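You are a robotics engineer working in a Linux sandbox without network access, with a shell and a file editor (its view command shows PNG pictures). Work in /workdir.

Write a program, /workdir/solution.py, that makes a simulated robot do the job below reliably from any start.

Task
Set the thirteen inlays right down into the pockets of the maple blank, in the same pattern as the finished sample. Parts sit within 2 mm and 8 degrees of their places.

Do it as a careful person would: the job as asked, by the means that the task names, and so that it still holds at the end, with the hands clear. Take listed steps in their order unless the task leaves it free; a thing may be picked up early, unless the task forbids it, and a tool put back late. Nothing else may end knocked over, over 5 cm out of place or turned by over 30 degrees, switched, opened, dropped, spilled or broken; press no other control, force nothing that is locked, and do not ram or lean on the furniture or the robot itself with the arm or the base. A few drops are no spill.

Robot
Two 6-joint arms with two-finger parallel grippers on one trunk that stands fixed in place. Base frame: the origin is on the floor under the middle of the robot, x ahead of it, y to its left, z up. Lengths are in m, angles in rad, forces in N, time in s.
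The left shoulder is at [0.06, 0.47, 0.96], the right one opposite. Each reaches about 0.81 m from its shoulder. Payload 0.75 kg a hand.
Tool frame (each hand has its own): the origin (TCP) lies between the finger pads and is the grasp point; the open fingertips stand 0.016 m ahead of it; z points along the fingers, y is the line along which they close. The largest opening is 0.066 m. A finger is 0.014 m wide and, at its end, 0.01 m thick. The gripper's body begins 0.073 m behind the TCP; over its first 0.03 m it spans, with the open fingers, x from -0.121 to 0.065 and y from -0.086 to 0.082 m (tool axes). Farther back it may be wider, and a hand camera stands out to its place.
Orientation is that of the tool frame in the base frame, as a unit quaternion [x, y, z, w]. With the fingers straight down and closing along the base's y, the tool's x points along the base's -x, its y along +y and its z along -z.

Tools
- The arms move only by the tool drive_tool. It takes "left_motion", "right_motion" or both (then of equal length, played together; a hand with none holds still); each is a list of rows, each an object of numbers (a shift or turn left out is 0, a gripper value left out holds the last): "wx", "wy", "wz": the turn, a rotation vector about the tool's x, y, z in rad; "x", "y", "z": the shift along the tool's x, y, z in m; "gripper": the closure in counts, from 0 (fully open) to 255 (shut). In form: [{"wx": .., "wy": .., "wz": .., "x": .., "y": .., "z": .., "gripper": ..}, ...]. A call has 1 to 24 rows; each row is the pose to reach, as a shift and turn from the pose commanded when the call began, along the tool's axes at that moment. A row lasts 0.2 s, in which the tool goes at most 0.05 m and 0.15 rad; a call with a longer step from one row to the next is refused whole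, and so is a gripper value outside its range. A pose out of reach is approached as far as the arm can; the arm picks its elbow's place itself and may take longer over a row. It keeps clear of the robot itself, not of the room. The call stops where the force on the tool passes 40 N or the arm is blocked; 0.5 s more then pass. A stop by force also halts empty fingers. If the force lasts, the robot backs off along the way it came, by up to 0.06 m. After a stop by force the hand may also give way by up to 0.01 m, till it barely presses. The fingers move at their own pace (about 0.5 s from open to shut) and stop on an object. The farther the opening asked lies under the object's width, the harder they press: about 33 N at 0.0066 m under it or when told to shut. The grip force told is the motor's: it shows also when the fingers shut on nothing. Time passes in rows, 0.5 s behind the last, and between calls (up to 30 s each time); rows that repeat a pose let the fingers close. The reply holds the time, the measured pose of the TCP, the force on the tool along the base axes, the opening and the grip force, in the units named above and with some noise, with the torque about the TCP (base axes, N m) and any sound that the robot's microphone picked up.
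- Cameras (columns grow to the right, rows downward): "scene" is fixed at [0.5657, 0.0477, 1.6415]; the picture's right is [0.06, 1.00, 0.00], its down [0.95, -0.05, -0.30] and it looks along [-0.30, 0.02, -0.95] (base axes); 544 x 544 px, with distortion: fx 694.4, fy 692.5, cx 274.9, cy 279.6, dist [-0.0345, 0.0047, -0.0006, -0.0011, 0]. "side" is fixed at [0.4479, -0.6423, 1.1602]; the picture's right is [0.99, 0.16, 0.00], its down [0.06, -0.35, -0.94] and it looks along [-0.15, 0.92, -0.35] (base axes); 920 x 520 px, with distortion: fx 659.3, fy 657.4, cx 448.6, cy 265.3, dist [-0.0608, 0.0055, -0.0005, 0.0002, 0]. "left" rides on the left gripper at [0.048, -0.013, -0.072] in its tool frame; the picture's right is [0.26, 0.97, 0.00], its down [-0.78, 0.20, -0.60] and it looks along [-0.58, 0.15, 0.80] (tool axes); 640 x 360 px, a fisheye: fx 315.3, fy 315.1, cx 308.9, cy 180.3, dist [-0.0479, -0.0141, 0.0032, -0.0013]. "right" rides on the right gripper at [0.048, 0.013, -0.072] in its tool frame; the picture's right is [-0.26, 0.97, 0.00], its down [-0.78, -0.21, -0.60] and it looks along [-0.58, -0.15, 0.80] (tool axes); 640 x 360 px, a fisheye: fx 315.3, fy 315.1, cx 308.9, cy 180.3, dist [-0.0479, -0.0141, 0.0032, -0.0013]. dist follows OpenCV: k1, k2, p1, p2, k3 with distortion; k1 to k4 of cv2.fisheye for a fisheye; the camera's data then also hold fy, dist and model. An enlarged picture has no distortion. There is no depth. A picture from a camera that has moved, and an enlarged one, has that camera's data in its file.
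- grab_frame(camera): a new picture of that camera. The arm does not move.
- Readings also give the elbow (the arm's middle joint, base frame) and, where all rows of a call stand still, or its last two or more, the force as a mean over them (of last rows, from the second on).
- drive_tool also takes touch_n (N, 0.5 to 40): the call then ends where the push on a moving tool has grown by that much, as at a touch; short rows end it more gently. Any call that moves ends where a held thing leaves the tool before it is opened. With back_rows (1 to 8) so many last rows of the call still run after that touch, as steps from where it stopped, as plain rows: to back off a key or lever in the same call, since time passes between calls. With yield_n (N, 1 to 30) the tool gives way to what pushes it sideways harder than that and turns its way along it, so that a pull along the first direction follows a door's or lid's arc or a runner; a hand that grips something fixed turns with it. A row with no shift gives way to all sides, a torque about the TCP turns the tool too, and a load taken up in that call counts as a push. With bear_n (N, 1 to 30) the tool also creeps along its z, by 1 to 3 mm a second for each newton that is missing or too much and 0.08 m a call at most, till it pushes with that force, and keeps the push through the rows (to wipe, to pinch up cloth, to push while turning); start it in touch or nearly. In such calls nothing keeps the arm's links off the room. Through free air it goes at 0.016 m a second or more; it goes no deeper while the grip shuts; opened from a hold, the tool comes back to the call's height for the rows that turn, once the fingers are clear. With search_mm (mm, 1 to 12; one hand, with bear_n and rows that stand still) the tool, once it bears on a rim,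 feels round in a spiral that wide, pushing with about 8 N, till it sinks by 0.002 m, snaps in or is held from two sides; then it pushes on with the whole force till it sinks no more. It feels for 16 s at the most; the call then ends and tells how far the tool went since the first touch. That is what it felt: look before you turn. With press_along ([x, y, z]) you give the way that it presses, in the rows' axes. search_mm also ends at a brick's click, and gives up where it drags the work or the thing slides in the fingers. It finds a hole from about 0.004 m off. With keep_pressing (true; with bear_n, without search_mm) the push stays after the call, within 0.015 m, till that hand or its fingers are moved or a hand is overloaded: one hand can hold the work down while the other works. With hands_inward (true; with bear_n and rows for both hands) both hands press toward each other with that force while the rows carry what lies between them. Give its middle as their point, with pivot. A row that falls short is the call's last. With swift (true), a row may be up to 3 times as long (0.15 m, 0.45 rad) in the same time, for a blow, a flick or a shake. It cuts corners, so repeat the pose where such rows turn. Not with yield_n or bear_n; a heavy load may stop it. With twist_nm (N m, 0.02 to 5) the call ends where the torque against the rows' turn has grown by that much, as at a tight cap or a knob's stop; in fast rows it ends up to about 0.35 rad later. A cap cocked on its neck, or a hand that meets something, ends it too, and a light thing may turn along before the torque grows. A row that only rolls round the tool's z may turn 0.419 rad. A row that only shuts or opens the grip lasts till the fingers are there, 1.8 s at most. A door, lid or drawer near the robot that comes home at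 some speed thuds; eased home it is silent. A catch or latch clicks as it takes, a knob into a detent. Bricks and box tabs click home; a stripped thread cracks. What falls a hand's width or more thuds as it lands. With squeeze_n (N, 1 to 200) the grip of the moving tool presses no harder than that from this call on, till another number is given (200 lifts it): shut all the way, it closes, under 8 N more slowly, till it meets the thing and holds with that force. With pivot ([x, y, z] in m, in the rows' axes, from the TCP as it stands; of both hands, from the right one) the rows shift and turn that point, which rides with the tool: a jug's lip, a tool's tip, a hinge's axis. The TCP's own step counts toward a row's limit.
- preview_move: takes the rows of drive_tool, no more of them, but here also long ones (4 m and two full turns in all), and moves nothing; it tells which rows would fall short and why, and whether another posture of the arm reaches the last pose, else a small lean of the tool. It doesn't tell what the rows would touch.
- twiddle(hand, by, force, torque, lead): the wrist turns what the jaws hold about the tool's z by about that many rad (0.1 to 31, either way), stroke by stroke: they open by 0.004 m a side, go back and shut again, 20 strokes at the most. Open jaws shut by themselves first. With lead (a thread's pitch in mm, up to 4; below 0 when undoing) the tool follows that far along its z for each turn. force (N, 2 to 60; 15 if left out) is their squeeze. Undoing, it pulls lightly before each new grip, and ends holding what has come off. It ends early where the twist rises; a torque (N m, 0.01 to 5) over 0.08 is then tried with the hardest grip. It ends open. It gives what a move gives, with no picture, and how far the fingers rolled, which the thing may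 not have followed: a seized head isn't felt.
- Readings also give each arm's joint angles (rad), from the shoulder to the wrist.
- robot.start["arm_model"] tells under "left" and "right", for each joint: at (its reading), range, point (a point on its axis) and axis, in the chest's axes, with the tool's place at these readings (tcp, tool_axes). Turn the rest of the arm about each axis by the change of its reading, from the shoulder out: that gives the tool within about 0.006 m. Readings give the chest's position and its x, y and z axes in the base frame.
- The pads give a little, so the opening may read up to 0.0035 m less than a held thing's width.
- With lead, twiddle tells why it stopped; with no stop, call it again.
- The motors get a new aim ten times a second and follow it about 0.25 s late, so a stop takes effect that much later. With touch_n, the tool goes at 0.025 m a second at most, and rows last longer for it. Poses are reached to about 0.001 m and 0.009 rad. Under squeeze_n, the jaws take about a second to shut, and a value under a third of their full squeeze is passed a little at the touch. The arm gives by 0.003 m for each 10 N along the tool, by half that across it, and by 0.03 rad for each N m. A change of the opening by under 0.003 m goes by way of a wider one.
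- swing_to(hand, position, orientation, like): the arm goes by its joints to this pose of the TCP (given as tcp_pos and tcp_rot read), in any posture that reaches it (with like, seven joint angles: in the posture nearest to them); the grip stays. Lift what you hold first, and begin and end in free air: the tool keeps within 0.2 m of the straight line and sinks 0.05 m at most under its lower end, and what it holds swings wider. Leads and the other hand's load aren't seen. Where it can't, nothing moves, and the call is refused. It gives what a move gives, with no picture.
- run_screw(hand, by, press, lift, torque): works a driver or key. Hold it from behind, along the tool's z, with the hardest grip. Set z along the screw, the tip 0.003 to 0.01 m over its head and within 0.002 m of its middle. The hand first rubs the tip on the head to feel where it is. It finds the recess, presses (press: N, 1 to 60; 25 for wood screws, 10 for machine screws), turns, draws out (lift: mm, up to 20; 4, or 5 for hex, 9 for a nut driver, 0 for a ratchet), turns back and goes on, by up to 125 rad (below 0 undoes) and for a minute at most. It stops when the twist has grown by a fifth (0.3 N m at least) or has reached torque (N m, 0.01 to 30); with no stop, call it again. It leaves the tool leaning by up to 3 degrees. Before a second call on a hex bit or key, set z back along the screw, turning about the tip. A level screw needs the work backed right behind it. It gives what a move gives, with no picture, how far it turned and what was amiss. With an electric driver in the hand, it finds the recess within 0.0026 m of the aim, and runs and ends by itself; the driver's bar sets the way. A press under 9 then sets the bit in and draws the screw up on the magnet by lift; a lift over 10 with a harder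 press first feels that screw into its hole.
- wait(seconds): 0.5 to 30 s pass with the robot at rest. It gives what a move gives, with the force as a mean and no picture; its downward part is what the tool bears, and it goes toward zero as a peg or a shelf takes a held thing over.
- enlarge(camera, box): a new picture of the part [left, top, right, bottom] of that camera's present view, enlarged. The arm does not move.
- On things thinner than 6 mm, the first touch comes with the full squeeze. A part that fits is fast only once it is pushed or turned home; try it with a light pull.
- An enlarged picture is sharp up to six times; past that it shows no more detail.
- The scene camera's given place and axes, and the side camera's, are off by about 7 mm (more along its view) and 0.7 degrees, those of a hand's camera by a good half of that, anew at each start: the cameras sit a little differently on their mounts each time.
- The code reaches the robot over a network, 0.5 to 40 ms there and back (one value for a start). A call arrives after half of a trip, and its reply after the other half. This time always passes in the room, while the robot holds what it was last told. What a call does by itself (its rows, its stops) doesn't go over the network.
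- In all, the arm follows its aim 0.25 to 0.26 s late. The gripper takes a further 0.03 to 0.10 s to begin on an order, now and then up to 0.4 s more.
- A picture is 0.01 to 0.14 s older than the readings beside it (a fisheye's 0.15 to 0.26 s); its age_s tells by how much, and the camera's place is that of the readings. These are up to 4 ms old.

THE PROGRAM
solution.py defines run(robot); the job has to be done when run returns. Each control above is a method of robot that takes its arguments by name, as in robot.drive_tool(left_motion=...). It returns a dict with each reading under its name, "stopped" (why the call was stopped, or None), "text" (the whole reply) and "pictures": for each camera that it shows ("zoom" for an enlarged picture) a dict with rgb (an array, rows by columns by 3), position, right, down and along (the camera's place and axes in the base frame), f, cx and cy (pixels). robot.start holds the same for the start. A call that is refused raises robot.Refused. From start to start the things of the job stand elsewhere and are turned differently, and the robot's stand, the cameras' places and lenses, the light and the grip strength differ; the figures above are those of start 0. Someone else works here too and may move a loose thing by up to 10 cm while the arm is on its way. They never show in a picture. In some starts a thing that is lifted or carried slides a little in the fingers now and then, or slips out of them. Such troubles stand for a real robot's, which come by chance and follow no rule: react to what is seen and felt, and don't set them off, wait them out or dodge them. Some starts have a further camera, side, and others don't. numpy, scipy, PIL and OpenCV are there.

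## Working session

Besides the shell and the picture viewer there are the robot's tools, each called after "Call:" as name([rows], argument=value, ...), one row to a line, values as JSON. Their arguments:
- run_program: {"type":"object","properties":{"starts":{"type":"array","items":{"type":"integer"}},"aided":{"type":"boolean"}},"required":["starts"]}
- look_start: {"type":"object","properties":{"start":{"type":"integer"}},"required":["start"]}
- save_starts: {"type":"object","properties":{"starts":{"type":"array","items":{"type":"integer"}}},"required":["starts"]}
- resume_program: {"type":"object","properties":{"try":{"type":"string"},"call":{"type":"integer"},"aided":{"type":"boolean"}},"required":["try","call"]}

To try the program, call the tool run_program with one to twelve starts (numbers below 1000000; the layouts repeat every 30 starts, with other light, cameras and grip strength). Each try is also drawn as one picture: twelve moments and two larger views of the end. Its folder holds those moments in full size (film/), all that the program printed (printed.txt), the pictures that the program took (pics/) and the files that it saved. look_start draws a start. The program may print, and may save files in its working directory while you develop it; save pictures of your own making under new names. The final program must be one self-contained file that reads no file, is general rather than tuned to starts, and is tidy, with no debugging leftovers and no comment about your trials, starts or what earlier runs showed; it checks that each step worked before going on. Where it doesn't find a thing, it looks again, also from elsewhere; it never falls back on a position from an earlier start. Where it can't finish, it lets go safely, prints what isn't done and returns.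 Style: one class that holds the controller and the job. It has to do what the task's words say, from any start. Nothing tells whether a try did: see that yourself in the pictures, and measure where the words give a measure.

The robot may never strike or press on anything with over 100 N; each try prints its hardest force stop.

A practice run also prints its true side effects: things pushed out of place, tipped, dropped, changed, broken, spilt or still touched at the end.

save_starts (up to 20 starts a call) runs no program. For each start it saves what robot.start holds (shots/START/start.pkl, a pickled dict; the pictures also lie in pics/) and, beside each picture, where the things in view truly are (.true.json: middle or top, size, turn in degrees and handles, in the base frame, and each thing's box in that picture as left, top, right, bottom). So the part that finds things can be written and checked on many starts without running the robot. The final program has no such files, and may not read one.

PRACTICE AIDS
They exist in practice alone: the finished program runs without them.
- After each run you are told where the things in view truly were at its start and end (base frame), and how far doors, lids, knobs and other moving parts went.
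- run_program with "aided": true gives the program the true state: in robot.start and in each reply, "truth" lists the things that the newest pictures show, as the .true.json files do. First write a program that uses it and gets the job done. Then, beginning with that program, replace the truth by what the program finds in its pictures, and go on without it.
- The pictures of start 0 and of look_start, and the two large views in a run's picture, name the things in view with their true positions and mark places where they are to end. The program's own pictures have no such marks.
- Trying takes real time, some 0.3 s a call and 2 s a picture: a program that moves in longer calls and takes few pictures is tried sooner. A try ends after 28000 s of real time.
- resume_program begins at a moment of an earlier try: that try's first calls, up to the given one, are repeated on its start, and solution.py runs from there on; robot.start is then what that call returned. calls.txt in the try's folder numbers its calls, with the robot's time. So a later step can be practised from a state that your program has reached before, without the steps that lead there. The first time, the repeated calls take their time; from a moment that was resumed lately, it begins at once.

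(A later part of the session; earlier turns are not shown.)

Call:
run_program(starts=[354,355,356,357,358,359,363,367,368,370,374,382])

```text
start 354: the program ran to its end; ended at 2669 s after 1218 calls; force stops 0; side effects: none; picture: runs/035_start354/film.png
truly, at the start (base frame, m): red arrow inlay middle [0.553, 0.016, 0.747], turned -73.0 degrees; black dot inlay middle [0.472, -0.002, 0.753], turned 86.0 degrees; teal bar inlay middle [0.516, -0.133, 0.753], turned 3.0 degrees; purple diamond inlay middle [0.459, -0.168, 0.753], turned 55.0 degrees; black bar inlay middle [0.424, 0.077, 0.746], turned -104.0 degrees; red dot inlay middle [0.503, -0.008, 0.753], turned 89.0 degrees; teal lozenge inlay middle [0.472, -0.054, 0.753], turned -82.0 degrees; red dot inlay middle [0.53, -0.169, 0.753], turned 160.0 degrees; black bar inlay middle [0.409, -0.247, 0.746], turned 0.0 degrees; purple diamond inlay middle [0.439, 0.037, 0.748], turned 99.0 degrees; teal bar inlay middle [0.517, -0.081, 0.753], turned -10.0 degrees; black dot inlay middle [0.471, -0.106, 0.753], turned 87.0 degrees; red arrow inlay middle [0.491, 0.098, 0.753], turned -162.0 degrees; green cue tip middle [0.462, 0.219, 0.761], turned -90.0 degrees; blue cue tip middle [0.462, 0.273, 0.761], turned -90.0 degrees; white ferrule middle [0.51, 0.219, 0.759], turned -90.0 degrees
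truly, at the end (base frame, m): red arrow inlay middle [0.605, -0.205, 0.789], turned -90.0 degrees; black dot inlay middle [0.603, 0.049, 0.789], turned 41.0 degrees; teal bar inlay middle [0.604, -0.161, 0.789], turned -90.0 degrees; purple diamond inlay middle [0.604, -0.136, 0.789], turned 91.0 degrees; black bar inlay middle [0.604, -0.017, 0.791], turned 90.0 degrees; red dot inlay middle [0.604, -0.035, 0.789], turned 139.0 degrees; teal lozenge inlay middle [0.604, -0.064, 0.789], turned -89.0 degrees; red dot inlay middle [0.604, -0.094, 0.789], turned -97.0 degrees; black bar inlay middle [0.604, -0.111, 0.789], turned -90.0 degrees; purple diamond inlay middle [0.603, 0.007, 0.789], turned 91.0 degrees; teal bar inlay middle [0.603, 0.032, 0.789], turned 91.0 degrees; black dot inlay middle [0.605, -0.178, 0.789], turned 175.0 degrees; red arrow inlay middle [0.603, 0.075, 0.789], turned 90.0 degrees; brown cue tip middle [0.462, 0.381, 0.761], turned -90.0 degrees; black cue tip middle [0.462, 0.327, 0.761], turned -90.0 degrees; blue cue tip middle [0.462, 0.273, 0.761], turned -90.0 degrees
M398 the black bar sits badly in the fingers
M499 the black bar does not sit in its pocket
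M520 the black bar cannot be reached
M544 the black bar cannot be reached
M565 the black bar cannot be reached
M584 the black bar cannot be reached
M965 the black bar is not where it was seen
M996 the black bar cannot be reached
M1032 the black bar is not where it was seen
M1051 the black bar cannot be reached
M1075 the black bar cannot be reached
M1130 the black bar cannot be reached
Not set: black bar (pocket 9 from the right)

start 355: the program ran to its end; ended at 1111 s after 516 calls; force stops 0; side effects: none; picture: runs/035_start355/film.png
truly, at the start (base frame, m): red arrow inlay middle [0.471, -0.029, 0.753], turned -99.0 degrees; black dot inlay middle [0.427, -0.056, 0.753], turned 88.0 degrees; teal bar inlay middle [0.476, -0.185, 0.753], turned 5.0 degrees; purple diamond inlay middle [0.374, -0.242, 0.746], turned -109.0 degrees; black bar inlay middle [0.366, 0.087, 0.746], turned 39.0 degrees; red dot inlay middle [0.473, -0.081, 0.753], turned 93.0 degrees; teal lozenge inlay middle [0.428, -0.108, 0.753], turned -80.0 degrees; red dot inlay middle [0.509, -0.222, 0.746], turned -88.0 degrees; black bar inlay middle [0.437, -0.313, 0.746], turned -69.0 degrees; purple diamond inlay middle [0.408, -0.002, 0.753], turned -110.0 degrees; teal bar inlay middle [0.474, -0.133, 0.753], turned -8.0 degrees; black dot inlay middle [0.421, -0.177, 0.753], turned -70.0 degrees; red arrow inlay middle [0.481, 0.077, 0.753], turned -54.0 degrees; green cue tip middle [0.412, 0.169, 0.761], turned -90.0 degrees; white ferrule middle [0.46, 0.169, 0.759], turned -90.0 degrees; blue cue tip middle [0.412, 0.223, 0.761], turned -90.0 degrees
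truly, at the end (base frame, m): red arrow inlay middle [0.552, -0.255, 0.789], turned -90.0 degrees; black dot inlay middle [0.553, -0.002, 0.789], turned 61.0 degrees; teal bar inlay middle [0.552, -0.212, 0.789], turned 90.0 degrees; purple diamond inlay middle [0.552, -0.187, 0.789], turned 90.0 degrees; black bar inlay middle [0.553, -0.069, 0.789], turned 90.0 degrees; red dot inlay middle [0.553, -0.086, 0.789], turned 32.0 degrees; teal lozenge inlay middle [0.553, -0.115, 0.789], turned -90.0 degrees; red dot inlay middle [0.553, -0.145, 0.789], turned -23.0 degrees; black bar inlay middle [0.552, -0.162, 0.789], turned -89.0 degrees; purple diamond inlay middle [0.553, -0.044, 0.789], turned -90.0 degrees; teal bar inlay middle [0.553, -0.019, 0.789], turned -90.0 degrees; black dot inlay middle [0.552, -0.229, 0.789], turned 89.0 degrees; red arrow inlay middle [0.553, 0.025, 0.789], turned 89.0 degrees; brown cue tip middle [0.412, 0.331, 0.761], turned -90.0 degrees; black cue tip middle [0.412, 0.277, 0.761], turned -90.0 degrees; white ferrule middle [0.46, 0.331, 0.759], turned -90.0 degrees
M199 the black bar is not seen in the fingers
All thirteen inlays are set.

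start 356: the program ran to its end; ended at 941 s after 444 calls; force stops 0; side effects: none; picture: runs/035_start356/film.png
truly, at the start (base frame, m): red arrow inlay middle [0.39, 0.077, 0.753], turned -42.0 degrees; black dot inlay middle [0.341, 0.042, 0.753], turned 85.0 degrees; teal bar inlay middle [0.383, -0.089, 0.753], turned 2.0 degrees; purple diamond inlay middle [0.338, -0.114, 0.753], turned 99.0 degrees; black bar inlay middle [0.28, 0.1, 0.746], turned 144.0 degrees; red dot inlay middle [0.385, 0.015, 0.753], turned 90.0 degrees; teal lozenge inlay middle [0.34, -0.01, 0.753], turned -83.0 degrees; red dot inlay middle [0.354, -0.152, 0.753], turned -160.0 degrees; black bar inlay middle [0.295, -0.202, 0.746], turned -156.0 degrees; purple diamond inlay middle [0.277, 0.056, 0.746], turned 24.0 degrees; teal bar inlay middle [0.384, -0.037, 0.753], turned -11.0 degrees; black dot inlay middle [0.324, -0.052, 0.753], turned -117.0 degrees; red arrow inlay middle [0.377, 0.175, 0.752], turned -35.0 degrees; felt-topped inlay board middle [0.363, -0.011, 0.743], turned -91.0 degrees; pocketed maple blank middle [0.453, -0.015, 0.764], turned -90.0 degrees; orange tip clamp middle [0.41, 0.269, 0.773], turned -90.0 degrees
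truly, at the end (base frame, m): red arrow inlay middle [0.454, -0.155, 0.789], turned -90.0 degrees; black dot inlay middle [0.453, 0.099, 0.789], turned 42.0 degrees; teal bar inlay middle [0.454, -0.111, 0.789], turned -90.0 degrees; purple diamond inlay middle [0.453, -0.086, 0.789], turned 90.0 degrees; black bar inlay middle [0.453, 0.031, 0.789], turned -90.0 degrees; red dot inlay middle [0.453, 0.014, 0.789], turned 30.0 degrees; teal lozenge inlay middle [0.453, -0.015, 0.789], turned -90.0 degrees; red dot inlay middle [0.453, -0.044, 0.789], turned 5.0 degrees; black bar inlay middle [0.453, -0.061, 0.789], turned 90.0 degrees; purple diamond inlay middle [0.453, 0.056, 0.789], turned 90.0 degrees; teal bar inlay middle [0.453, 0.081, 0.789], turned 89.0 degrees; black dot inlay middle [0.453, -0.128, 0.789], turned -168.0 degrees; red arrow inlay middle [0.453, 0.125, 0.789], turned 90.0 degrees; black cue tip middle [0.312, 0.377, 0.761], turned -90.0 degrees; brown cue tip middle [0.312, 0.431, 0.761], turned -90.0 degrees; blue cue tip middle [0.312, 0.323, 0.761], turned -90.0 degrees
All thirteen inlays are set.

start 357: the program ran to its end; ended at 942 s after 431 calls; force stops 0; side effects: none; picture: runs/035_start357/film.png
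truly, at the start (base frame, m): red arrow inlay middle [0.483, -0.035, 0.753], turned -100.0 degrees; black dot inlay middle [0.438, -0.061, 0.753], turned 87.0 degrees; teal bar inlay middle [0.48, -0.224, 0.753], turned -36.0 degrees; purple diamond inlay middle [0.38, -0.245, 0.746], turned 152.0 degrees; black bar inlay middle [0.392, 0.034, 0.746], turned 31.0 degrees; red dot inlay middle [0.484, -0.087, 0.753], turned 92.0 degrees; teal lozenge inlay middle [0.381, -0.091, 0.746], turned 30.0 degrees; red dot inlay middle [0.493, -0.271, 0.753], turned -92.0 degrees; black bar inlay middle [0.464, -0.32, 0.746], turned -69.0 degrees; purple diamond inlay middle [0.389, -0.024, 0.746], turned 133.0 degrees; teal bar inlay middle [0.485, -0.157, 0.753], turned -140.0 degrees; black dot inlay middle [0.411, -0.182, 0.746], turned -89.0 degrees; red arrow inlay middle [0.477, 0.083, 0.747], turned 179.0 degrees; green cue tip middle [0.412, 0.169, 0.761], turned -90.0 degrees; blue cue tip middle [0.412, 0.223, 0.761], turned -90.0 degrees; white ferrule middle [0.46, 0.169, 0.759], turned -90.0 degrees
truly, at the end (base frame, m): red arrow inlay middle [0.553, -0.255, 0.789], turned -90.0 degrees; black dot inlay middle [0.553, -0.001, 0.789], turned -168.0 degrees; teal bar inlay middle [0.553, -0.211, 0.789], turned -90.0 degrees; purple diamond inlay middle [0.553, -0.186, 0.789], turned -90.0 degrees; black bar inlay middle [0.553, -0.069, 0.789], turned -90.0 degrees; red dot inlay middle [0.553, -0.086, 0.789], turned 140.0 degrees; teal lozenge inlay middle [0.553, -0.115, 0.789], turned -90.0 degrees; red dot inlay middle [0.553, -0.144, 0.789], turned -142.0 degrees; black bar inlay middle [0.553, -0.161, 0.789], turned -90.0 degrees; purple diamond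 inlay middle [0.553, -0.043, 0.789], turned 90.0 degrees; teal bar inlay middle [0.553, -0.019, 0.789], turned -90.0 degrees; black dot inlay middle [0.553, -0.229, 0.789], turned -168.0 degrees; red arrow inlay middle [0.553, 0.024, 0.789], turned 90.0 degrees; brown cue tip middle [0.412, 0.331, 0.761], turned -90.0 degrees; black cue tip middle [0.412, 0.277, 0.761], turned -90.0 degrees; brass thumb nut middle [0.433, 0.495, 0.747], turned -90.0 degrees
M264 the red dot is not where it was seen
All thirteen inlays are set.

start 358: the program ran to its end; ended at 955 s after 441 calls; force stops 0; side effects: none; picture: runs/035_start358/film.png
truly, at the start (base frame, m): red arrow inlay middle [0.517, 0.023, 0.753], turned -35.0 degrees; black dot inlay middle [0.454, 0.005, 0.753], turned 84.0 degrees; teal bar inlay middle [0.5, -0.146, 0.753], turned -94.0 degrees; purple diamond inlay middle [0.431, -0.177, 0.753], turned -48.0 degrees; black bar inlay middle [0.447, 0.126, 0.753], turned -71.0 degrees; red dot inlay middle [0.498, -0.023, 0.753], turned 89.0 degrees; teal lozenge inlay middle [0.445, -0.063, 0.753], turned -173.0 degrees; red dot inlay middle [0.546, -0.208, 0.746], turned -18.0 degrees; black bar inlay middle [0.521, -0.264, 0.746], turned -119.0 degrees; purple diamond inlay middle [0.455, 0.057, 0.753], turned 94.0 degrees; teal bar inlay middle [0.496, -0.075, 0.753], turned -12.0 degrees; black dot inlay middle [0.438, -0.114, 0.753], turned 16.0 degrees; red arrow inlay middle [0.531, 0.129, 0.746], turned 130.0 degrees; felt-topped inlay board middle [0.475, -0.048, 0.743], turned -92.0 degrees; pocketed maple blank middle [0.603, -0.065, 0.764], turned -90.0 degrees; green cue tip middle [0.462, 0.219, 0.761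], turned -90.0 degrees
truly, at the end (base frame, m): red arrow inlay middle [0.603, -0.205, 0.789], turned -90.0 degrees; black dot inlay middle [0.602, 0.048, 0.789], turned 138.0 degrees; teal bar inlay middle [0.603, -0.161, 0.789], turned -90.0 degrees; purple diamond inlay middle [0.602, 0.007, 0.789], turned 90.0 degrees; black bar inlay middle [0.602, -0.019, 0.789], turned -90.0 degrees; red dot inlay middle [0.602, -0.036, 0.789], turned 58.0 degrees; teal lozenge inlay middle [0.603, -0.065, 0.789], turned 91.0 degrees; red dot inlay middle [0.603, -0.094, 0.789], turned 112.0 degrees; black bar inlay middle [0.602, -0.111, 0.789], turned -90.0 degrees; purple diamond inlay middle [0.602, -0.136, 0.789], turned 90.0 degrees; teal bar inlay middle [0.602, 0.031, 0.789], turned 90.0 degrees; black dot inlay middle [0.603, -0.179, 0.789], turned -44.0 degrees; red arrow inlay middle [0.602, 0.075, 0.789], turned 90.0 degrees; brown cue tip middle [0.462, 0.381, 0.761], turned -90.0 degrees; black cue tip middle [0.462, 0.327, 0.761], turned -90.0 degrees; blue cue tip middle [0.462, 0.273, 0.761], turned -90.0 degrees
All thirteen inlays are set.

start 359: the program ran to its end; ended at 1104 s after 517 calls; force stops 0; side effects: none; picture: runs/035_start359/film.png
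truly, at the start (base frame, m): red arrow inlay middle [0.473, 0.113, 0.753], turned -101.0 degrees; black dot inlay middle [0.428, 0.087, 0.753], turned 86.0 degrees; teal bar inlay middle [0.473, -0.043, 0.753], turned 3.0 degrees; purple diamond inlay middle [0.375, -0.081, 0.746], turned 52.0 degrees; black bar inlay middle [0.378, 0.124, 0.746], turned 167.0 degrees; red dot inlay middle [0.502, 0.064, 0.746], turned 162.0 degrees; teal lozenge inlay middle [0.374, 0.006, 0.746], turned 56.0 degrees; red dot inlay middle [0.505, -0.064, 0.746], turned -179.0 degrees; black bar inlay middle [0.386, -0.17, 0.746], turned -31.0 degrees; purple diamond inlay middle [0.365, 0.193, 0.746], turned 125.0 degrees; teal bar inlay middle [0.473, 0.009, 0.753], turned -10.0 degrees; black dot inlay middle [0.428, -0.017, 0.753], turned 87.0 degrees; red arrow inlay middle [0.463, 0.197, 0.753], turned 159.0 degrees; felt-topped inlay board middle [0.451, 0.035, 0.743], turned -90.0 degrees; pocketed maple blank middle [0.553, 0.035, 0.764], turned -90.0 degrees; green cue tip middle [0.412, 0.319, 0.761], turned -90.0 degrees
truly, at the end (base frame, m): red arrow inlay middle [0.553, -0.104, 0.789], turned -90.0 degrees; black dot inlay middle [0.552, 0.149, 0.789], turned -41.0 degrees; teal bar inlay middle [0.553, -0.061, 0.789], turned -90.0 degrees; purple diamond inlay middle [0.552, -0.036, 0.789], turned 90.0 degrees; black bar inlay middle [0.552, 0.081, 0.789], turned 90.0 degrees; red dot inlay middle [0.552, 0.064, 0.789], turned 78.0 degrees; teal lozenge inlay middle [0.552, 0.035, 0.789], turned 90.0 degrees; red dot inlay middle [0.552, 0.006, 0.789], turned -85.0 degrees; black bar inlay middle [0.552, -0.011, 0.789], turned 91.0 degrees; purple diamond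 inlay middle [0.552, 0.106, 0.789], turned 90.0 degrees; teal bar inlay middle [0.552, 0.131, 0.789], turned 90.0 degrees; black dot inlay middle [0.553, -0.078, 0.789], turned 45.0 degrees; red arrow inlay middle [0.552, 0.175, 0.789], turned 90.0 degrees; blue cue tip middle [0.412, 0.373, 0.761], turned -90.0 degrees; black cue tip middle [0.412, 0.427, 0.761], turned -90.0 degrees; green cue tip middle [0.412, 0.319, 0.761], turned -90.0 degrees
M363 the left arm stopped: stopped in row 5 (left hand): the held thing left the tool; the commanded pose is now the measured one
M372 the black dot does not sit in its pocket
M400 the left arm stopped: stopped in row 4 (left hand): the held thing left the tool; the commanded pose is now the measured one
All thirteen inlays are set.

start 363: the program ran to its end; ended at 1030 s after 487 calls; force stops 0; side effects: none; picture: runs/035_start363/film.png
truly, at the start (base frame, m): red arrow inlay middle [0.533, 0.115, 0.753], turned -102.0 degrees; black dot inlay middle [0.448, 0.035, 0.746], turned 171.0 degrees; teal bar inlay middle [0.531, -0.041, 0.753], turned 2.0 degrees; purple diamond inlay middle [0.485, -0.066, 0.753], turned 99.0 degrees; black bar inlay middle [0.489, 0.194, 0.753], turned -7.0 degrees; red dot inlay middle [0.517, 0.077, 0.753], turned -131.0 degrees; teal lozenge inlay middle [0.487, 0.038, 0.753], turned -83.0 degrees; red dot inlay middle [0.509, -0.112, 0.753], turned 122.0 degrees; black bar inlay middle [0.437, -0.067, 0.746], turned -70.0 degrees; purple diamond inlay middle [0.488, 0.142, 0.753], turned 95.0 degrees; teal bar inlay middle [0.531, 0.011, 0.753], turned -11.0 degrees; black dot inlay middle [0.476, -0.019, 0.753], turned -50.0 degrees; red arrow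 inlay middle [0.548, 0.166, 0.753], turned -112.0 degrees; green cue tip middle [0.462, 0.319, 0.761], turned -90.0 degrees; white ferrule middle [0.51, 0.319, 0.759], turned -90.0 degrees; felt-topped inlay board middle [0.51, 0.038, 0.743], turned -91.0 degrees
truly, at the end (base frame, m): red arrow inlay middle [0.606, -0.103, 0.789], turned -90.0 degrees; black dot inlay middle [0.604, 0.15, 0.789], turned -148.0 degrees; teal bar inlay middle [0.605, -0.06, 0.789], turned -90.0 degrees; purple diamond inlay middle [0.605, -0.035, 0.789], turned 91.0 degrees; black bar inlay middle [0.604, 0.083, 0.789], turned -90.0 degrees; red dot inlay middle [0.605, 0.066, 0.789], turned 130.0 degrees; teal lozenge inlay middle [0.605, 0.036, 0.789], turned -89.0 degrees; red dot inlay middle [0.605, 0.007, 0.789], turned -152.0 degrees; black bar inlay middle [0.605, -0.01, 0.789], turned -90.0 degrees; purple diamond inlay middle [0.604, 0.108, 0.789], turned 90.0 degrees; teal bar inlay middle [0.604, 0.133, 0.789], turned -90.0 degrees; black dot inlay middle [0.605, -0.077, 0.789], turned 15.0 degrees; red arrow inlay middle [0.604, 0.176, 0.789], turned 90.0 degrees; blue cue tip middle [0.462, 0.373, 0.761], turned -90.0 degrees; black cue tip middle [0.462, 0.427, 0.761], turned -90.0 degrees; green cue tip middle [0.462, 0.319, 0.761], turned -90.0 degrees
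M42 the red arrow is not under the hand
All thirteen inlays are set.

start 367: the program ran to its end; ended at 1032 s after 482 calls; force stops 0; side effects: none; picture: runs/035_start367/film.png
truly, at the start (base frame, m): red arrow inlay middle [0.523, 0.063, 0.753], turned -101.0 degrees; black dot inlay middle [0.492, 0.046, 0.753], turned 133.0 degrees; teal bar inlay middle [0.527, -0.112, 0.753], turned -134.0 degrees; purple diamond inlay middle [0.478, -0.119, 0.753], turned 100.0 degrees; black bar inlay middle [0.425, 0.175, 0.746], turned -95.0 degrees; red dot inlay middle [0.523, 0.011, 0.753], turned 91.0 degrees; teal lozenge inlay middle [0.421, -0.008, 0.746], turned -57.0 degrees; red dot inlay middle [0.523, -0.145, 0.753], turned 82.0 degrees; black bar inlay middle [0.437, -0.214, 0.746], turned -160.0 degrees; purple diamond inlay middle [0.418, 0.069, 0.746], turned -48.0 degrees; teal bar inlay middle [0.523, -0.041, 0.753], turned -10.0 degrees; black dot inlay middle [0.445, -0.069, 0.746], turned -86.0 degrees; red arrow inlay middle [0.523, 0.115, 0.753], turned -86.0 degrees; green cue tip middle [0.462, 0.269, 0.761], turned -90.0 degrees; blue cue tip middle [0.462, 0.323, 0.761], turned -90.0 degrees; white ferrule middle [0.51, 0.269, 0.759], turned -90.0 degrees
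truly, at the end (base frame, m): red arrow inlay middle [0.603, 0.125, 0.789], turned 90.0 degrees; black dot inlay middle [0.603, 0.098, 0.789], turned 166.0 degrees; teal bar inlay middle [0.603, -0.111, 0.789], turned -90.0 degrees; purple diamond inlay middle [0.603, -0.086, 0.789], turned 90.0 degrees; black bar inlay middle [0.603, 0.032, 0.789], turned -90.0 degrees; red dot inlay middle [0.603, 0.014, 0.789], turned 43.0 degrees; teal lozenge inlay middle [0.603, -0.015, 0.789], turned -90.0 degrees; red dot inlay middle [0.603, -0.044, 0.789], turned 26.0 degrees; black bar inlay middle [0.603, -0.061, 0.789], turned 90.0 degrees; purple diamond inlay middle [0.603, 0.056, 0.789], turned -91.0 degrees; teal bar inlay middle [0.603, 0.081, 0.789], turned 90.0 degrees; black dot inlay middle [0.603, -0.128, 0.789], turned 55.0 degrees; red arrow inlay middle [0.603, -0.155, 0.789], turned -90.0 degrees; black cue tip middle [0.462, 0.377, 0.761], turned -90.0 degrees; blue cue tip middle [0.462, 0.323, 0.761], turned -90.0 degrees; green cue tip middle [0.462, 0.269, 0.761], turned -90.0 degrees
M45 the red arrow is not where it was seen
All thirteen inlays are set.

start 368: the program ran to its end; ended at 2076 s after 928 calls; force stops 0; side effects: none; picture: runs/035_start368/film.png
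truly, at the start (base frame, m): red arrow inlay middle [0.545, 0.031, 0.753], turned 10.0 degrees; black dot inlay middle [0.491, -0.04, 0.753], turned 87.0 degrees; teal bar inlay middle [0.539, -0.169, 0.753], turned 4.0 degrees; purple diamond inlay middle [0.489, -0.18, 0.753], turned 23.0 degrees; black bar inlay middle [0.416, 0.034, 0.746], turned 38.0 degrees; red dot inlay middle [0.536, -0.065, 0.753], turned 92.0 degrees; teal lozenge inlay middle [0.431, -0.032, 0.746], turned -82.0 degrees; red dot inlay middle [0.54, -0.221, 0.753], turned 83.0 degrees; black bar inlay middle [0.438, -0.241, 0.746], turned -76.0 degrees; purple diamond inlay middle [0.476, 0.13, 0.746], turned 100.0 degrees; teal bar inlay middle [0.538, -0.117, 0.753], turned -9.0 degrees; black dot inlay middle [0.493, -0.144, 0.753], turned 88.0 degrees; red arrow inlay middle [0.529, 0.105, 0.747], turned 139.0 degrees; green cue tip middle [0.462, 0.219, 0.761], turned -90.0 degrees; blue cue tip middle [0.462, 0.273, 0.761], turned -90.0 degrees; white ferrule middle [0.51, 0.219, 0.759], turned -90.0 degrees
truly, at the end (base frame, m): red arrow inlay middle [0.601, -0.204, 0.789], turned -91.0 degrees; black dot inlay middle [0.603, 0.049, 0.789], turned 100.0 degrees; teal bar inlay middle [0.601, -0.161, 0.789], turned -91.0 degrees; purple diamond inlay middle [0.602, -0.136, 0.789], turned 90.0 degrees; black bar inlay middle [0.603, -0.018, 0.789], turned -91.0 degrees; red dot inlay middle [0.602, -0.093, 0.789], turned 169.0 degrees; teal lozenge inlay middle [0.603, -0.064, 0.789], turned -90.0 degrees; red dot inlay middle [0.666, -0.067, 0.746], turned 93.0 degrees; black bar inlay middle [0.602, -0.111, 0.789], turned 89.0 degrees; purple diamond inlay middle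 [0.603, 0.007, 0.789], turned 89.0 degrees; teal bar inlay middle [0.603, 0.032, 0.789], turned 89.0 degrees; black dot inlay middle [0.601, -0.178, 0.789], turned 48.0 degrees; red arrow inlay middle [0.604, 0.075, 0.789], turned 89.0 degrees; brown cue tip middle [0.462, 0.381, 0.761], turned -90.0 degrees; black cue tip middle [0.462, 0.327, 0.761], turned -90.0 degrees; blue cue tip middle [0.462, 0.273, 0.761], turned -90.0 degrees
M225 the right arm stopped: stopped in row 7 (right hand): the held thing left the tool; the commanded pose is now the measured one
M233 the red dot does not sit in its pocket
M380 the black bar is not where it was seen
M478 the red dot cannot be reached
M581 the red dot is not where it was seen
M648 the red dot cannot be reached
M690 the red dot cannot be reached
M702 the red dot cannot be reached
M740 the red dot cannot be reached
M752 the red dot cannot be reached
M790 the red dot cannot be reached
M802 the red dot cannot be reached
M901 the red dot is not where it was seen
Not set: red dot (pocket 8 from the right)

start 370: the program ran to its end; ended at 1427 s after 655 calls; force stops 0; side effects: none; picture: runs/035_start370/film.png
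truly, at the start (base frame, m): red arrow inlay middle [0.508, 0.103, 0.753], turned -101.0 degrees; black dot inlay middle [0.457, 0.09, 0.753], turned -103.0 degrees; teal bar inlay middle [0.507, -0.053, 0.753], turned 3.0 degrees; purple diamond inlay middle [0.462, -0.079, 0.753], turned 100.0 degrees; black bar inlay middle [0.49, 0.224, 0.746], turned -77.0 degrees; red dot inlay middle [0.508, 0.051, 0.753], turned 91.0 degrees; teal lozenge inlay middle [0.436, 0.028, 0.751], turned -54.0 degrees; red dot inlay middle [0.518, -0.125, 0.753], turned 85.0 degrees; black bar inlay middle [0.434, -0.133, 0.75], turned 91.0 degrees; purple diamond inlay middle [0.464, 0.129, 0.753], turned 96.0 degrees; teal bar inlay middle [0.508, -0.001, 0.753], turned -10.0 degrees; black dot inlay middle [0.462, -0.027, 0.753], turned 87.0 degrees; red arrow inlay middle [0.509, 0.155, 0.753], turned -86.0 degrees; green cue tip middle [0.462, 0.319, 0.761], turned -90.0 degrees; white ferrule middle [0.51, 0.319, 0.759], turned -90.0 degrees; orange tip clamp middle [0.56, 0.319, 0.773], turned -90.0 degrees
truly, at the end (base frame, m): 
M102 the right arm stopped: stopped in row 8 (right hand): the held thing left the tool; the commanded pose is now the measured one
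M246 the black bar does not sit in its pocket
M280 the right arm stopped: stopped in row 3 (right hand): the held thing left the tool; the commanded pose is now the measured one
All thirteen inlays are set.

start 374: the program ran to its end; ended at 6742 s after 3413 calls; force stops 4, the hardest at 40 N; side effects: none; picture: runs/035_start374/film.png
truly, at the start (base frame, m): red arrow inlay middle [0.524, 0.126, 0.753], turned -100.0 degrees; black dot inlay middle [0.479, 0.1, 0.753], turned 87.0 degrees; teal bar inlay middle [0.559, -0.049, 0.744], turned 172.0 degrees; purple diamond inlay middle [0.481, -0.056, 0.753], turned 101.0 degrees; black bar inlay middle [0.43, 0.22, 0.746], turned 27.0 degrees; red dot inlay middle [0.524, 0.074, 0.753], turned 92.0 degrees; teal lozenge inlay middle [0.423, 0.114, 0.746], turned -155.0 degrees; red dot inlay middle [0.485, -0.163, 0.746], turned 77.0 degrees; black bar inlay middle [0.422, -0.155, 0.746], turned -36.0 degrees; purple diamond inlay middle [0.442, 0.168, 0.748], turned -100.0 degrees; teal bar inlay middle [0.525, 0.022, 0.753], turned -9.0 degrees; black dot inlay middle [0.48, -0.004, 0.753], turned 88.0 degrees; red arrow inlay middle [0.499, 0.215, 0.753], turned -42.0 degrees; felt-topped inlay board middle [0.503, 0.048, 0.743], turned -89.0 degrees; green cue tip middle [0.462, 0.319, 0.761], turned -90.0 degrees; pocketed maple blank middle [0.603, 0.035, 0.764], turned -90.0 degrees
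truly, at the end (base frame, m): 
o its pocket
M509 the black bar sits badly in the fingers
M601 the teal bar does not go into its pocket
M684 the black bar does not go into its pocket
M808 the teal lozenge does not go into its pocket
M913 the teal lozenge does not go into its pocket
M934 the teal lozenge is not where it was seen
M993 the teal bar is not seen in the fingers
M1027 the black bar sits badly in the fingers
M1059 the blank is not where it was
M1367 the red dot does not go into its pocket
M1450 the red dot does not go into its pocket
M1540 the red dot does not go into its pocket
M1622 the red dot does not go into its pocket
M1790 the black dot does not go into its pocket
M1876 the black dot does not go into its pocket
M1960 the black dot does not go into its pocket
M2012 the left arm stopped: stopped in row 11 (left hand): the held thing left the tool; the commanded pose is now the measured one
M2092 the red arrow does not go into its pocket
M2170 the left arm stopped: stopped in row 4 (left hand): the held thing left the tool; the commanded pose is now the measured one
M2177 the red arrow does not sit in its pocket
M2249 the left arm stopped: stopped in row 5 (left hand): the force on the tool passed its limit at 40 N (the readings are from after the stop); the commanded pose is now the measured one
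M2421 the red arrow does not go into its pocket
M2498 the red arrow does not go into its pocket
M2580 the red arrow does not go into its pocket
M2631 the left arm stopped: stopped in row 4 (left hand): the held thing left the tool; the commanded pose is now the measured one
M2638 the red arrow does not sit in its pocket
M2681 the fingers did not close on the red arrow as they should
M2820 the purple diamond cannot be reached
M2903 the red dot does not go into its pocket
M2996 the red dot does not go into its pocket
M3085 the red dot does not go into its pocket
M3182 the red arrow sits badly in the fingers
M3184 the left arm stopped: stopped in row 7 (left hand): the held thing left the tool; the commanded pose is now the measured one
M3241 the left arm stopped: stopped in row 5 (left hand): the force on the tool passed its limit at 40 N (the readings are from after the stop); the commanded pose is now the measured one
M3270 the left arm stopped: stopped in row 5 (left hand): the force on the tool passed its limit at 40 N (the readings are from after the stop); the commanded pose is now the measured one
Not set: red dot (pocket 8 from the right), red arrow (pocket 13 from the right)

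start 382: the program ran to its end; ended at 953 s after 457 calls; force stops 0; side effects: none; picture: runs/035_start382/film.png
truly, at the start (base frame, m): red arrow inlay middle [0.505, 0.112, 0.753], turned -103.0 degrees; black dot inlay middle [0.469, 0.124, 0.753], turned 116.0 degrees; teal bar inlay middle [0.5, -0.044, 0.753], turned 1.0 degrees; purple diamond inlay middle [0.447, -0.09, 0.753], turned 117.0 degrees; black bar inlay middle [0.409, 0.216, 0.746], turned 31.0 degrees; red dot inlay middle [0.503, 0.06, 0.753], turned 89.0 degrees; teal lozenge inlay middle [0.457, 0.036, 0.753], turned -84.0 degrees; red dot inlay middle [0.548, -0.139, 0.746], turned 9.0 degrees; black bar inlay middle [0.433, -0.152, 0.75], turned -31.0 degrees; purple diamond inlay middle [0.489, 0.159, 0.753], turned -25.0 degrees; teal bar inlay middle [0.516, -0.009, 0.753], turned -118.0 degrees; black dot inlay middle [0.456, -0.016, 0.753], turned 85.0 degrees; red arrow inlay middle [0.513, 0.206, 0.753], turned -139.0 degrees; green cue tip middle [0.462, 0.319, 0.761], turned -90.0 degrees; felt-topped inlay board middle [0.48, 0.035, 0.743], turned -92.0 degrees; white ferrule middle [0.51, 0.319, 0.759], turned -90.0 degrees
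truly, at the end (base frame, m): red arrow inlay middle [0.603, -0.105, 0.789], turned -90.0 degrees; black dot inlay middle [0.603, 0.148, 0.789], turned -28.0 degrees; teal bar inlay middle [0.603, -0.061, 0.789], turned -90.0 degrees; purple diamond inlay middle [0.603, -0.036, 0.789], turned 90.0 degrees; black bar inlay middle [0.603, 0.081, 0.789], turned -90.0 degrees; red dot inlay middle [0.604, 0.064, 0.789], turned 9.0 degrees; teal lozenge inlay middle [0.603, 0.035, 0.789], turned -90.0 degrees; red dot inlay middle [0.604, 0.006, 0.789], turned -17.0 degrees; black bar inlay middle [0.603, -0.011, 0.789], turned 90.0 degrees; purple diamond inlay middle [0.603, 0.106, 0.789], turned -90.0 degrees; teal bar inlay middle [0.603, 0.132, 0.789], turned -90.0 degrees; black dot inlay middle [0.604, -0.078, 0.789], turned 39.0 degrees; red arrow inlay middle [0.604, 0.175, 0.789], turned 90.0 degrees; black cue tip middle [0.462, 0.427, 0.761], turned -90.0 degrees; blue cue tip middle [0.462, 0.373, 0.761], turned -90.0 degrees; brown cue tip middle [0.462, 0.481, 0.761], turned -90.0 degrees
All thirteen inlays are set.
```

```bash
cd /workdir; cat lg.sh; for s in 354 355 356 358 368 370 374 382; do echo $s $(stat -c %y runs/035_start$s/log.txt | cut -c12-19) $(tail -1 runs/035_start$s/log.txt); done; grep -E "calibrated|fingertips|order|MISHAP|HOME|OUT|PROUD" runs/035_start374/log.txt | cut -c1-170 | head -70
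```

```text
#!/bin/bash
# lg.sh RUN START FROM TO : compact log between calls
awk -v a=${3:-0} -v b=${4:-99999} '$1+0>=a && $1+0<=b' /workdir/runs/$(printf %03d $1)_start$2/log.txt | sed -e 's/ drive_tool stopped in row . (.* hand): it sank.*measured one/ SANK/' -e "s/'the [a-z]* tool went since the first touch: //" -e 's/ q \[.*//' -e 's/  */ /g' | cut -c1-200
354 02:00:29 1218 2668 END cpu 614
355 01:32:40 516 1111 END cpu 190
356 01:29:06 444 941 END cpu 145
358 01:28:19 441 954 END cpu 132
368 01:51:03 928 2076 END cpu 576
370 01:37:29 655 1427 END cpu 245
374 03:26:22 3413 6742 END cpu 1451
382 01:27:48 457 953 END cpu 130
   5     9 fingertips left True 0.78 [-3.2 1.9 2.6 |-0.0 0.0 0.7]
  15    28 calibrated left cast [ 0.0075 -0.0156] [-0.4877 -0.3826 -0.1744  0.8072  0.4447 -3.5346] blank [ 0.6064  0.0341 -0.0123]
  19    37 fingertips right True 0.92 [1.3 -0.7 -0.6 |-0.1 0.1 0.2]
  29    58 calibrated right cast [-0.0535  0.0274] [-0.5475  0.0305 -0.2221  0.4702 -0.019   2.466 ] blank [ 0.606   0.0326 -0.0047]
  37    62 order [[1], [2], [], [2, 4], [], [4], [5], [6, 8], [], [8, 10], [], [10], [11]]
 113   226 MISHAP the black bar does not go into its pocket
 215   413 MISHAP the teal bar does not go into its pocket
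 291   567 MISHAP the black bar sits badly in the fingers
 372   724 MISHAP the teal bar does not go into its pocket
 405   802 MISHAP the right arm stopped: stopped in row 6 (right hand): the force on the tool passed its limit at 40 N (the readings are from after the stop); the command
 475   949 MISHAP the black bar does not go into its pocket
 509  1044 MISHAP the black bar sits badly in the fingers
 601  1225 MISHAP the teal bar does not go into its pocket
 684  1391 MISHAP the black bar does not go into its pocket
 721  1474   HOME 4 pic 260 s0.89 c1.00 n42 i0.90 [-0.1 -0.3 -0.2 |1.0 -0.4 -0.0]
 744  1526   HOME 5 pic 268 s0.98 c1.00 n30 i0.89 [-0.1 0.3 -0.3 |-0.1 -1.3 0.0]
 808  1645 MISHAP the teal lozenge does not go into its pocket
 913  1840 MISHAP the teal lozenge does not go into its pocket
 934  1889 MISHAP the teal lozenge is not where it was seen
 981  1992   HOME 6 pic 352 s0.95 c1.00 n60 i0.87 [0.1 0.3 -0.1 |-0.1 -1.4 0.4]
 993  2022 MISHAP the teal bar is not seen in the fingers
1027  2099 MISHAP the black bar sits badly in the fingers
1059  2169 MISHAP the blank is not where it was
1121  2312   HOME 2 pic 386 s0.91 c1.00 n44 i0.88 [-0.1 0.1 -0.1 |0.1 -0.5 0.3]
1148  2385   HOME 1 pic 393 s0.99 c1.00 n31 i0.84 [-0.0 0.0 -0.1 |-0.2 -0.3 -0.0]
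1187  2463   PROUD 3 pic 407 s0.94 c1.00 n54 i0.87 [-1.2 -0.7 2.0 |7.3 -14.6 0.1]
1195  2480   HOME 3 pic 409 s0.94 c1.00 n48 i0.94 [-0.3 0.2 -0.3 |0.1 -0.2 0.0]
1245  2586   HOME 0 pic 422 s0.97 c1.00 n60 i0.77 [-0.1 -0.4 -0.2 |0.2 -0.2 -0.0]
1282  2664   HOME 8 pic 434 s0.94 c1.00 n36 i0.88 [-0.0 0.1 0.2 |-0.2 0.2 0.6]
1367  2824 MISHAP the red dot does not go into its pocket
1450  2981 MISHAP the red dot does not go into its pocket
1540  3149 MISHAP the red dot does not go into its pocket
1622  3289 MISHAP the red dot does not go into its pocket
1720  3480   HOME 10 pic 600 s0.99 c1.00 n49 i0.97 [-0.1 0.1 -0.1 |0.0 -1.0 0.0]
1790  3619 MISHAP the black dot does not go into its pocket
1876  3778 MISHAP the black dot does not go into its pocket
1960  3934 MISHAP the black dot does not go into its pocket
2012  4045 MISHAP the left arm stopped: stopped in row 11 (left hand): the held thing left the tool; the commanded pose is now the measured one
2015  4052   HOME 11 pic 710 s0.95 c1.00 n30 i0.87 [-0.1 -0.0 -0.4 |-0.3 -0.5 0.0]
2092  4191 MISHAP the red arrow does not go into its pocket
2170  4326 MISHAP the left arm stopped: stopped in row 4 (left hand): the held thing left the tool; the commanded pose is now the measured one
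2173  4330   OUT 12 pic 773 s0.43 c0.87 n62 i0.57 [2.0 0.0 2.5 |2.1 19.0 0.2]
2175  4333   OUT 12 pic 774 s0.60 c0.67 n51 i0.13 [0.6 2.7 3.5 |-4.7 -3.2 -0.6]
2177  4338   OUT 12 pic 775 s0.51 c0.67 n54 i0.34 [2.3 0.4 2.2 |3.9 18.1 1.0]
2177  4338 MISHAP the red arrow does not sit in its pocket
2249  4478 MISHAP the left arm stopped: stopped in row 5 (left hand): the force on the tool passed its limit at 40 N (the readings are from after the stop); the commanded
2421  4815 MISHAP the red arrow does not go into its pocket
2498  4952 MISHAP the red arrow does not go into its pocket
2580  5094 MISHAP the red arrow does not go into its pocket
2631  5187 MISHAP the left arm stopped: stopped in row 4 (left hand): the held thing left the tool; the commanded pose is now the measured one
2634  5193   OUT 12 pic 919 s0.33 c0.73 n102 i0.47 [1.5 0.1 2.4 |1.4 19.3 -0.3]
2636  5196   OUT 12 pic 920 s0.52 c0.67 n54 i0.53 [-0.8 -0.0 -1.1 |-3.0 -14.2 2.4]
2638  5200   OUT 12 pic 921 s0.31 c0.85 n63 i0.57 [1.9 -0.2 2.5 |3.4 21.0 -0.0]
2638  5200 MISHAP the red arrow does not sit in its pocket
2681  5282 MISHAP the fingers did not close on the red arrow as they should
2820  5590 MISHAP the purple diamond cannot be reached
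2903  5738 MISHAP the red dot does not go into its pocket
2996  5923 MISHAP the red dot does not go into its pocket
3085  6089 MISHAP the red dot does not go into its pocket
3182  6294 MISHAP the red arrow sits badly in the fingers
3184  6300 MISHAP the left arm stopped: stopped in row 7 (left hand): the held thing left the tool; the commanded pose is now the measured one
3241  6411 MISHAP the left arm stopped: stopped in row 5 (left hand): the force on the tool passed its limit at 40 N (the readings are from after the stop); the commanded
3270  6461 MISHAP the left arm stopped: stopped in row 5 (left hand): the force on the tool passed its limit at 40 N (the readings are from after the stop); the commanded
3385  6686   PROUD 9 pic 1134 s0.97 c1.00 n49 i0.81 [-1.6 1.0 2.6 |-10.4 -9.1 -0.2]
3393  6703   HOME 9 pic 1136 s0.92 c1.00 n56 i0.80 [-0.1 0.4 -0.2 |-0.6 -0.7 -0.0]
3398  6713   HOME 0 pic 1137 s0.96 c1.00 n50 i0.75 [-0.3 -0.5 0.1 |-0.2 -0.3 -0.4]
3398  6713   HOME 1 pic 1137 s0.99 c1.00 n30 i0.83 [-0.1 -0.1 -0.3 |0.2 -0.4 -0.0]
3398  6713   HOME 2 pic 1137 s0.90 c1.00 n45 i0.84 [-0.1 0.0 -0.0 |0.4 -0.6 0.0]
3400  6717   HOME 3 pic 1138 s0.93 c1.00 n55 i0.78 [-0.2 0.1 -0.2 |-0.3 0.1 -0.1]
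3400  6717   HOME 4 pic 1138 s0.93 c1.00 n43 i0.82 [-0.1 0.1 -0.1 |-0.2 0.1 -0.0]
```

```bash
cd /workdir; awk '$1>=440 && $1<=600' runs/035_start354/log.txt | grep -v "blank pic" | cut -c1-190 | head -90
```

```text
 440  1057   RESULT (0.9 0.9 2.3) tilt 16.6 q [ 0.75  1.16  0.59 -0.34  0.84 -2.22]
 442  1063   PRESS sway1.8
 443  1063   RESULT (0.7 2.8 -0.2) tilt 16.8 q [ 0.76  1.16  0.61 -0.34  0.83 -2.2 ]
 445  1065    held pic 129 True s0.65 c1.00 n69 first [-0.0 -0.1 -0.7 |0.2 0.2 -0.9] o6.8
 445  1065   off (-2.1 -1.4 9.8) tilt 16.6 q [ 0.75  1.12  0.66 -0.34  0.82 -2.21]
 447  1069    held pic 130 True s0.75 c1.00 n66 first [-0.0 0.1 0.5 |-0.1 -0.2 0.9] o6.8
 447  1069   off (4.5 2.9 21.3) tilt 13.2 q [ 0.8   1.18  0.53 -0.53  0.9  -2.11]
 449  1071    held pic 131 True s0.71 c1.00 n65 first [-0.1 0.0 0.0 |-0.1 -0.0 0.1] o6.8
 449  1071   off (1.2 0.6 13.1) tilt 12.2 q [ 0.8   1.17  0.57 -0.55  0.89 -2.11]
 450  1076   ENTER bar 8 right sl36 tilt13 wend16 down30 pull5 aim (-2.0 -1.8 0.0) F [-2. -1.  0.]
 451  1076   RESULT (-0.5 3.3 1.2) tilt 16.1 q [ 0.76  1.17  0.58 -0.33  0.86 -2.23]
 453  1078    held pic 133 True s0.61 c1.00 n69 first [0.1 -0.1 -0.6 |0.3 0.3 -1.2] o6.8
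 453  1078   off (-4.8 -1.1 9.9) tilt 15.0 q [ 0.75  1.14  0.59 -0.32  0.88 -2.25]
 455  1082    held pic 134 True s0.68 c1.00 n65 first [-0.1 0.1 0.5 |-0.2 -0.2 1.1] o6.8
 455  1082   off (2.7 1.6 19.1) tilt 12.8 q [ 0.8   1.17  0.54 -0.53  0.9  -2.11]
 457  1085    held pic 135 True s0.72 c1.00 n66 first [-0.0 -0.0 0.0 |0.0 0.0 0.1] o6.8
 457  1085   off (2.2 0.9 14.3) tilt 12.7 q [ 0.8   1.17  0.56 -0.55  0.89 -2.1 ]
 458  1091   ENTER bar 8 right sl37 tilt13 wend16 down30 pull5 aim (-1.8 -2.9 0.0) F [-7. -0.  3.]
 459  1091   RESULT (0.3 -0.2 3.1) tilt 16.3 q [ 0.75  1.16  0.59 -0.33  0.85 -2.22]
 461  1097   PRESS sway1.8
 462  1097   RESULT (0.7 2.9 -0.5) tilt 16.8 q [ 0.76  1.16  0.6  -0.34  0.83 -2.21]
 464  1098    held pic 138 True s0.59 c1.00 n69 first [0.2 -0.1 -0.2 |0.0 0.1 -1.3] o6.7
 464  1098   off (-3.0 -1.1 8.4) tilt 15.6 q [ 0.75  1.13  0.64 -0.33  0.84 -2.22]
 466  1102    held pic 139 True s0.72 c1.00 n66 first [-0.3 0.1 0.1 |-0.1 -0.1 1.3] o6.7
 466  1102   off (2.2 0.8 18.6) tilt 13.0 q [ 0.8   1.17  0.55 -0.53  0.9  -2.11]
 468  1105    held pic 140 True s0.70 c1.00 n66 first [0.0 0.0 0.0 |0.1 0.0 -0.1] o6.7
 468  1105   off (2.8 2.8 17.6) tilt 13.0 q [ 0.8   1.17  0.56 -0.55  0.88 -2.12]
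 470  1107    held pic 141 True s0.71 c1.00 n65 first [-0.0 0.0 -0.0 |-0.1 -0.0 0.1] o6.7
 470  1107   off (1.6 1.5 13.3) tilt 12.5 q [ 0.8   1.18  0.55 -0.54  0.89 -2.11]
 471  1113   ENTER bar 8 right sl37 tilt13 wend16 down30 pull5 aim (-1.6 -3.1 0.0) F [-7. -1.  3.]
 472  1113   RESULT (0.8 -0.7 3.0) tilt 16.1 q [ 0.75  1.18  0.56 -0.33  0.87 -2.23]
 474  1119   PRESS sway1.8
 475  1119   RESULT (-0.5 3.3 0.2) tilt 16.4 q [ 0.76  1.16  0.61 -0.34  0.83 -2.21]
 477  1120    held pic 144 True s0.61 c1.00 n69 first [0.1 -0.1 -0.4 |0.2 0.2 -1.0] o6.7
 477  1120   off (-5.0 -2.1 7.8) tilt 15.6 q [ 0.75  1.12  0.66 -0.34  0.83 -2.22]
 479  1124    held pic 145 True s0.65 c1.00 n68 first [0.0 -0.1 -0.2 |0.2 0.1 -0.4] o6.7
 479  1124   off (1.5 -1.1 19.5) tilt 16.4 q [ 0.75  1.16  0.55 -0.32  0.9  -2.23]
 481  1127    held pic 146 True s0.67 c1.00 n68 first [0.0 -0.0 -0.0 |0.0 0.0 -0.1] o6.7
 481  1127   off (0.1 -1.0 12.9) tilt 15.6 q [ 0.75  1.21  0.45 -0.3   0.96 -2.25]
 482  1135   ENTER bar 8 right sl37 tilt16 wend16 down90 pull90 aim (-1.1 -3.3 0.0) F [-4. -1.  2.]
 483  1135   RESULT (1.7 -1.2 3.5) tilt 16.5 q [ 0.75  1.22  0.47 -0.31  0.92 -2.22]
 485  1141   PRESS sway1.8
 486  1141   RESULT (1.2 -0.8 3.3) tilt 16.2 q [ 0.75  1.19  0.53 -0.33  0.88 -2.21]
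 487  1143    fingers 20.0 -> 19.6 hand (618.2 -18.5 800.1)
 492  1156   OUT 8 pic 149 s0.45 c0.58 n74 i0.04 [-0.3 0.4 4.2 |-11.1 -3.2 -1.0]
 494  1161   OUT 8 pic 150 s0.56 c0.92 n75 i0.16 [-1.4 -0.3 4.0 |-4.0 -4.9 -2.9]
 499  1172   OUT 8 pic 151 s0.61 c0.38 n38 i0.65 [-0.1 -0.1 -2.0 |11.4 0.4 0.7]
 499  1172 MISHAP the black bar does not sit in its pocket
 508  1178 overview pic 152 cast [ 0.011  -0.0095]
 508  1178    found pic 152 purple diamond (443.3 40.8 747.5) t90 y-80 s0.67
 508  1178    found pic 152 black bar (610.9 -14.1 792.1) t83 y1 s0.80
 508  1178    found pic 152 red dot (505.6 -6.5 753.5) t0 y150 s0.83
 508  1178 survey 3 lacking set()
 508  1178 clearing bar (610.9 -14.1 792.1) t83 cost 9.9 right w13 slant 53 roll -7 t83
 511  1194    found pic 153 black bar (610.0 -12.7 790.5) t66 y-178 s0.74
 513  1197    found pic 154 black bar (610.8 -12.8 790.4) t66 y-178 s0.74
 515  1200    track pic 155 s0.90 c1.00 n56 [0.4 0.4 0.6 |1.9 -2.6 -0.7] z 791.1
 520  1211    track pic 156 s0.91 c0.50 n74 [0.3 0.1 0.0 |0.3 -0.3 -0.5] z 791.1
 520  1211 clearing bar (611.5 -12.5 791.1) t64 cost inf
 520  1211 clearing bar (611.5 -12.5 791.1) t64 cost inf
 520  1211 MISHAP the black bar cannot be reached
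 529  1221 overview pic 157 cast [ 0.011  -0.0095]
 529  1221    found pic 157 black bar (611.0 -12.6 791.0) t65 y-179 s0.93
 529  1221    found pic 157 purple diamond (443.3 40.8 747.5) t90 y-80 s0.67
 529  1221    found pic 157 red dot (505.7 -6.5 753.5) t0 y150 s0.85
 529  1221 survey 3 lacking {('black', 'bar')}
 529  1221 clearing bar (611.0 -12.6 791.0) t65 cost inf
 537  1246    found pic 159 black bar (609.6 -12.8 790.4) t67 y-178 s0.75
 539  1250    track pic 160 s0.87 c1.00 n57 [1.4 0.1 0.9 |1.7 -2.5 -0.9] z 791.4
 544  1261    track pic 161 s0.91 c0.57 n74 [0.5 0.3 -0.2 |0.5 -0.4 -0.5] z 791.2
 544  1261 clearing bar (611.5 -12.6 791.2) t64 cost inf
 544  1261 clearing bar (611.5 -12.6 791.2) t64 cost inf
 544  1261 MISHAP the black bar cannot be reached
 553  1271 overview pic 162 cast [ 0.011  -0.0095]
 553  1271    found pic 162 purple diamond (443.3 40.8 747.5) t90 y100 s0.66
 553  1271    found pic 162 red dot (505.7 -6.5 753.5) t0 y170 s0.85
 553  1271    found pic 162 black bar (610.9 -14.3 791.6) t24 y-179 s0.90
 553  1271 survey 3 lacking {('black', 'bar')}
 553  1271 clearing bar (610.9 -14.3 791.6) t24 cost 4.5 right w8 slant 53 roll 11 t18
 556  1286    found pic 163 black bar (610.4 -13.0 790.4) t67 y-178 s0.73
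 558  1290    found pic 164 black bar (610.7 -13.1 790.4) t66 y-178 s0.74
 560  1293    track pic 165 s0.88 c1.00 n56 [0.5 0.5 0.7 |1.7 -2.5 -0.8] z 791.1
 565  1304    track pic 166 s0.90 c0.49 n74 [0.2 0.0 0.1 |0.4 -0.3 -0.4] z 791.2
 565  1304 clearing bar (611.5 -12.7 791.2) t64 cost inf
 565  1304 clearing bar (611.5 -12.7 791.2) t64 cost inf
 565  1304 MISHAP the black bar cannot be reached
 574  1314 overview pic 167 cast [ 0.011  -0.0095]
 574  1314    found pic 167 purple diamond (443.3 40.8 747.5) t90 y-80 s0.67
 574  1314    found pic 167 black bar (611.0 -12.6 791.1) t65 y-179 s0.91
 574  1314    found pic 167 red dot (505.7 -6.5 753.5) t0 y150 s0.85
```

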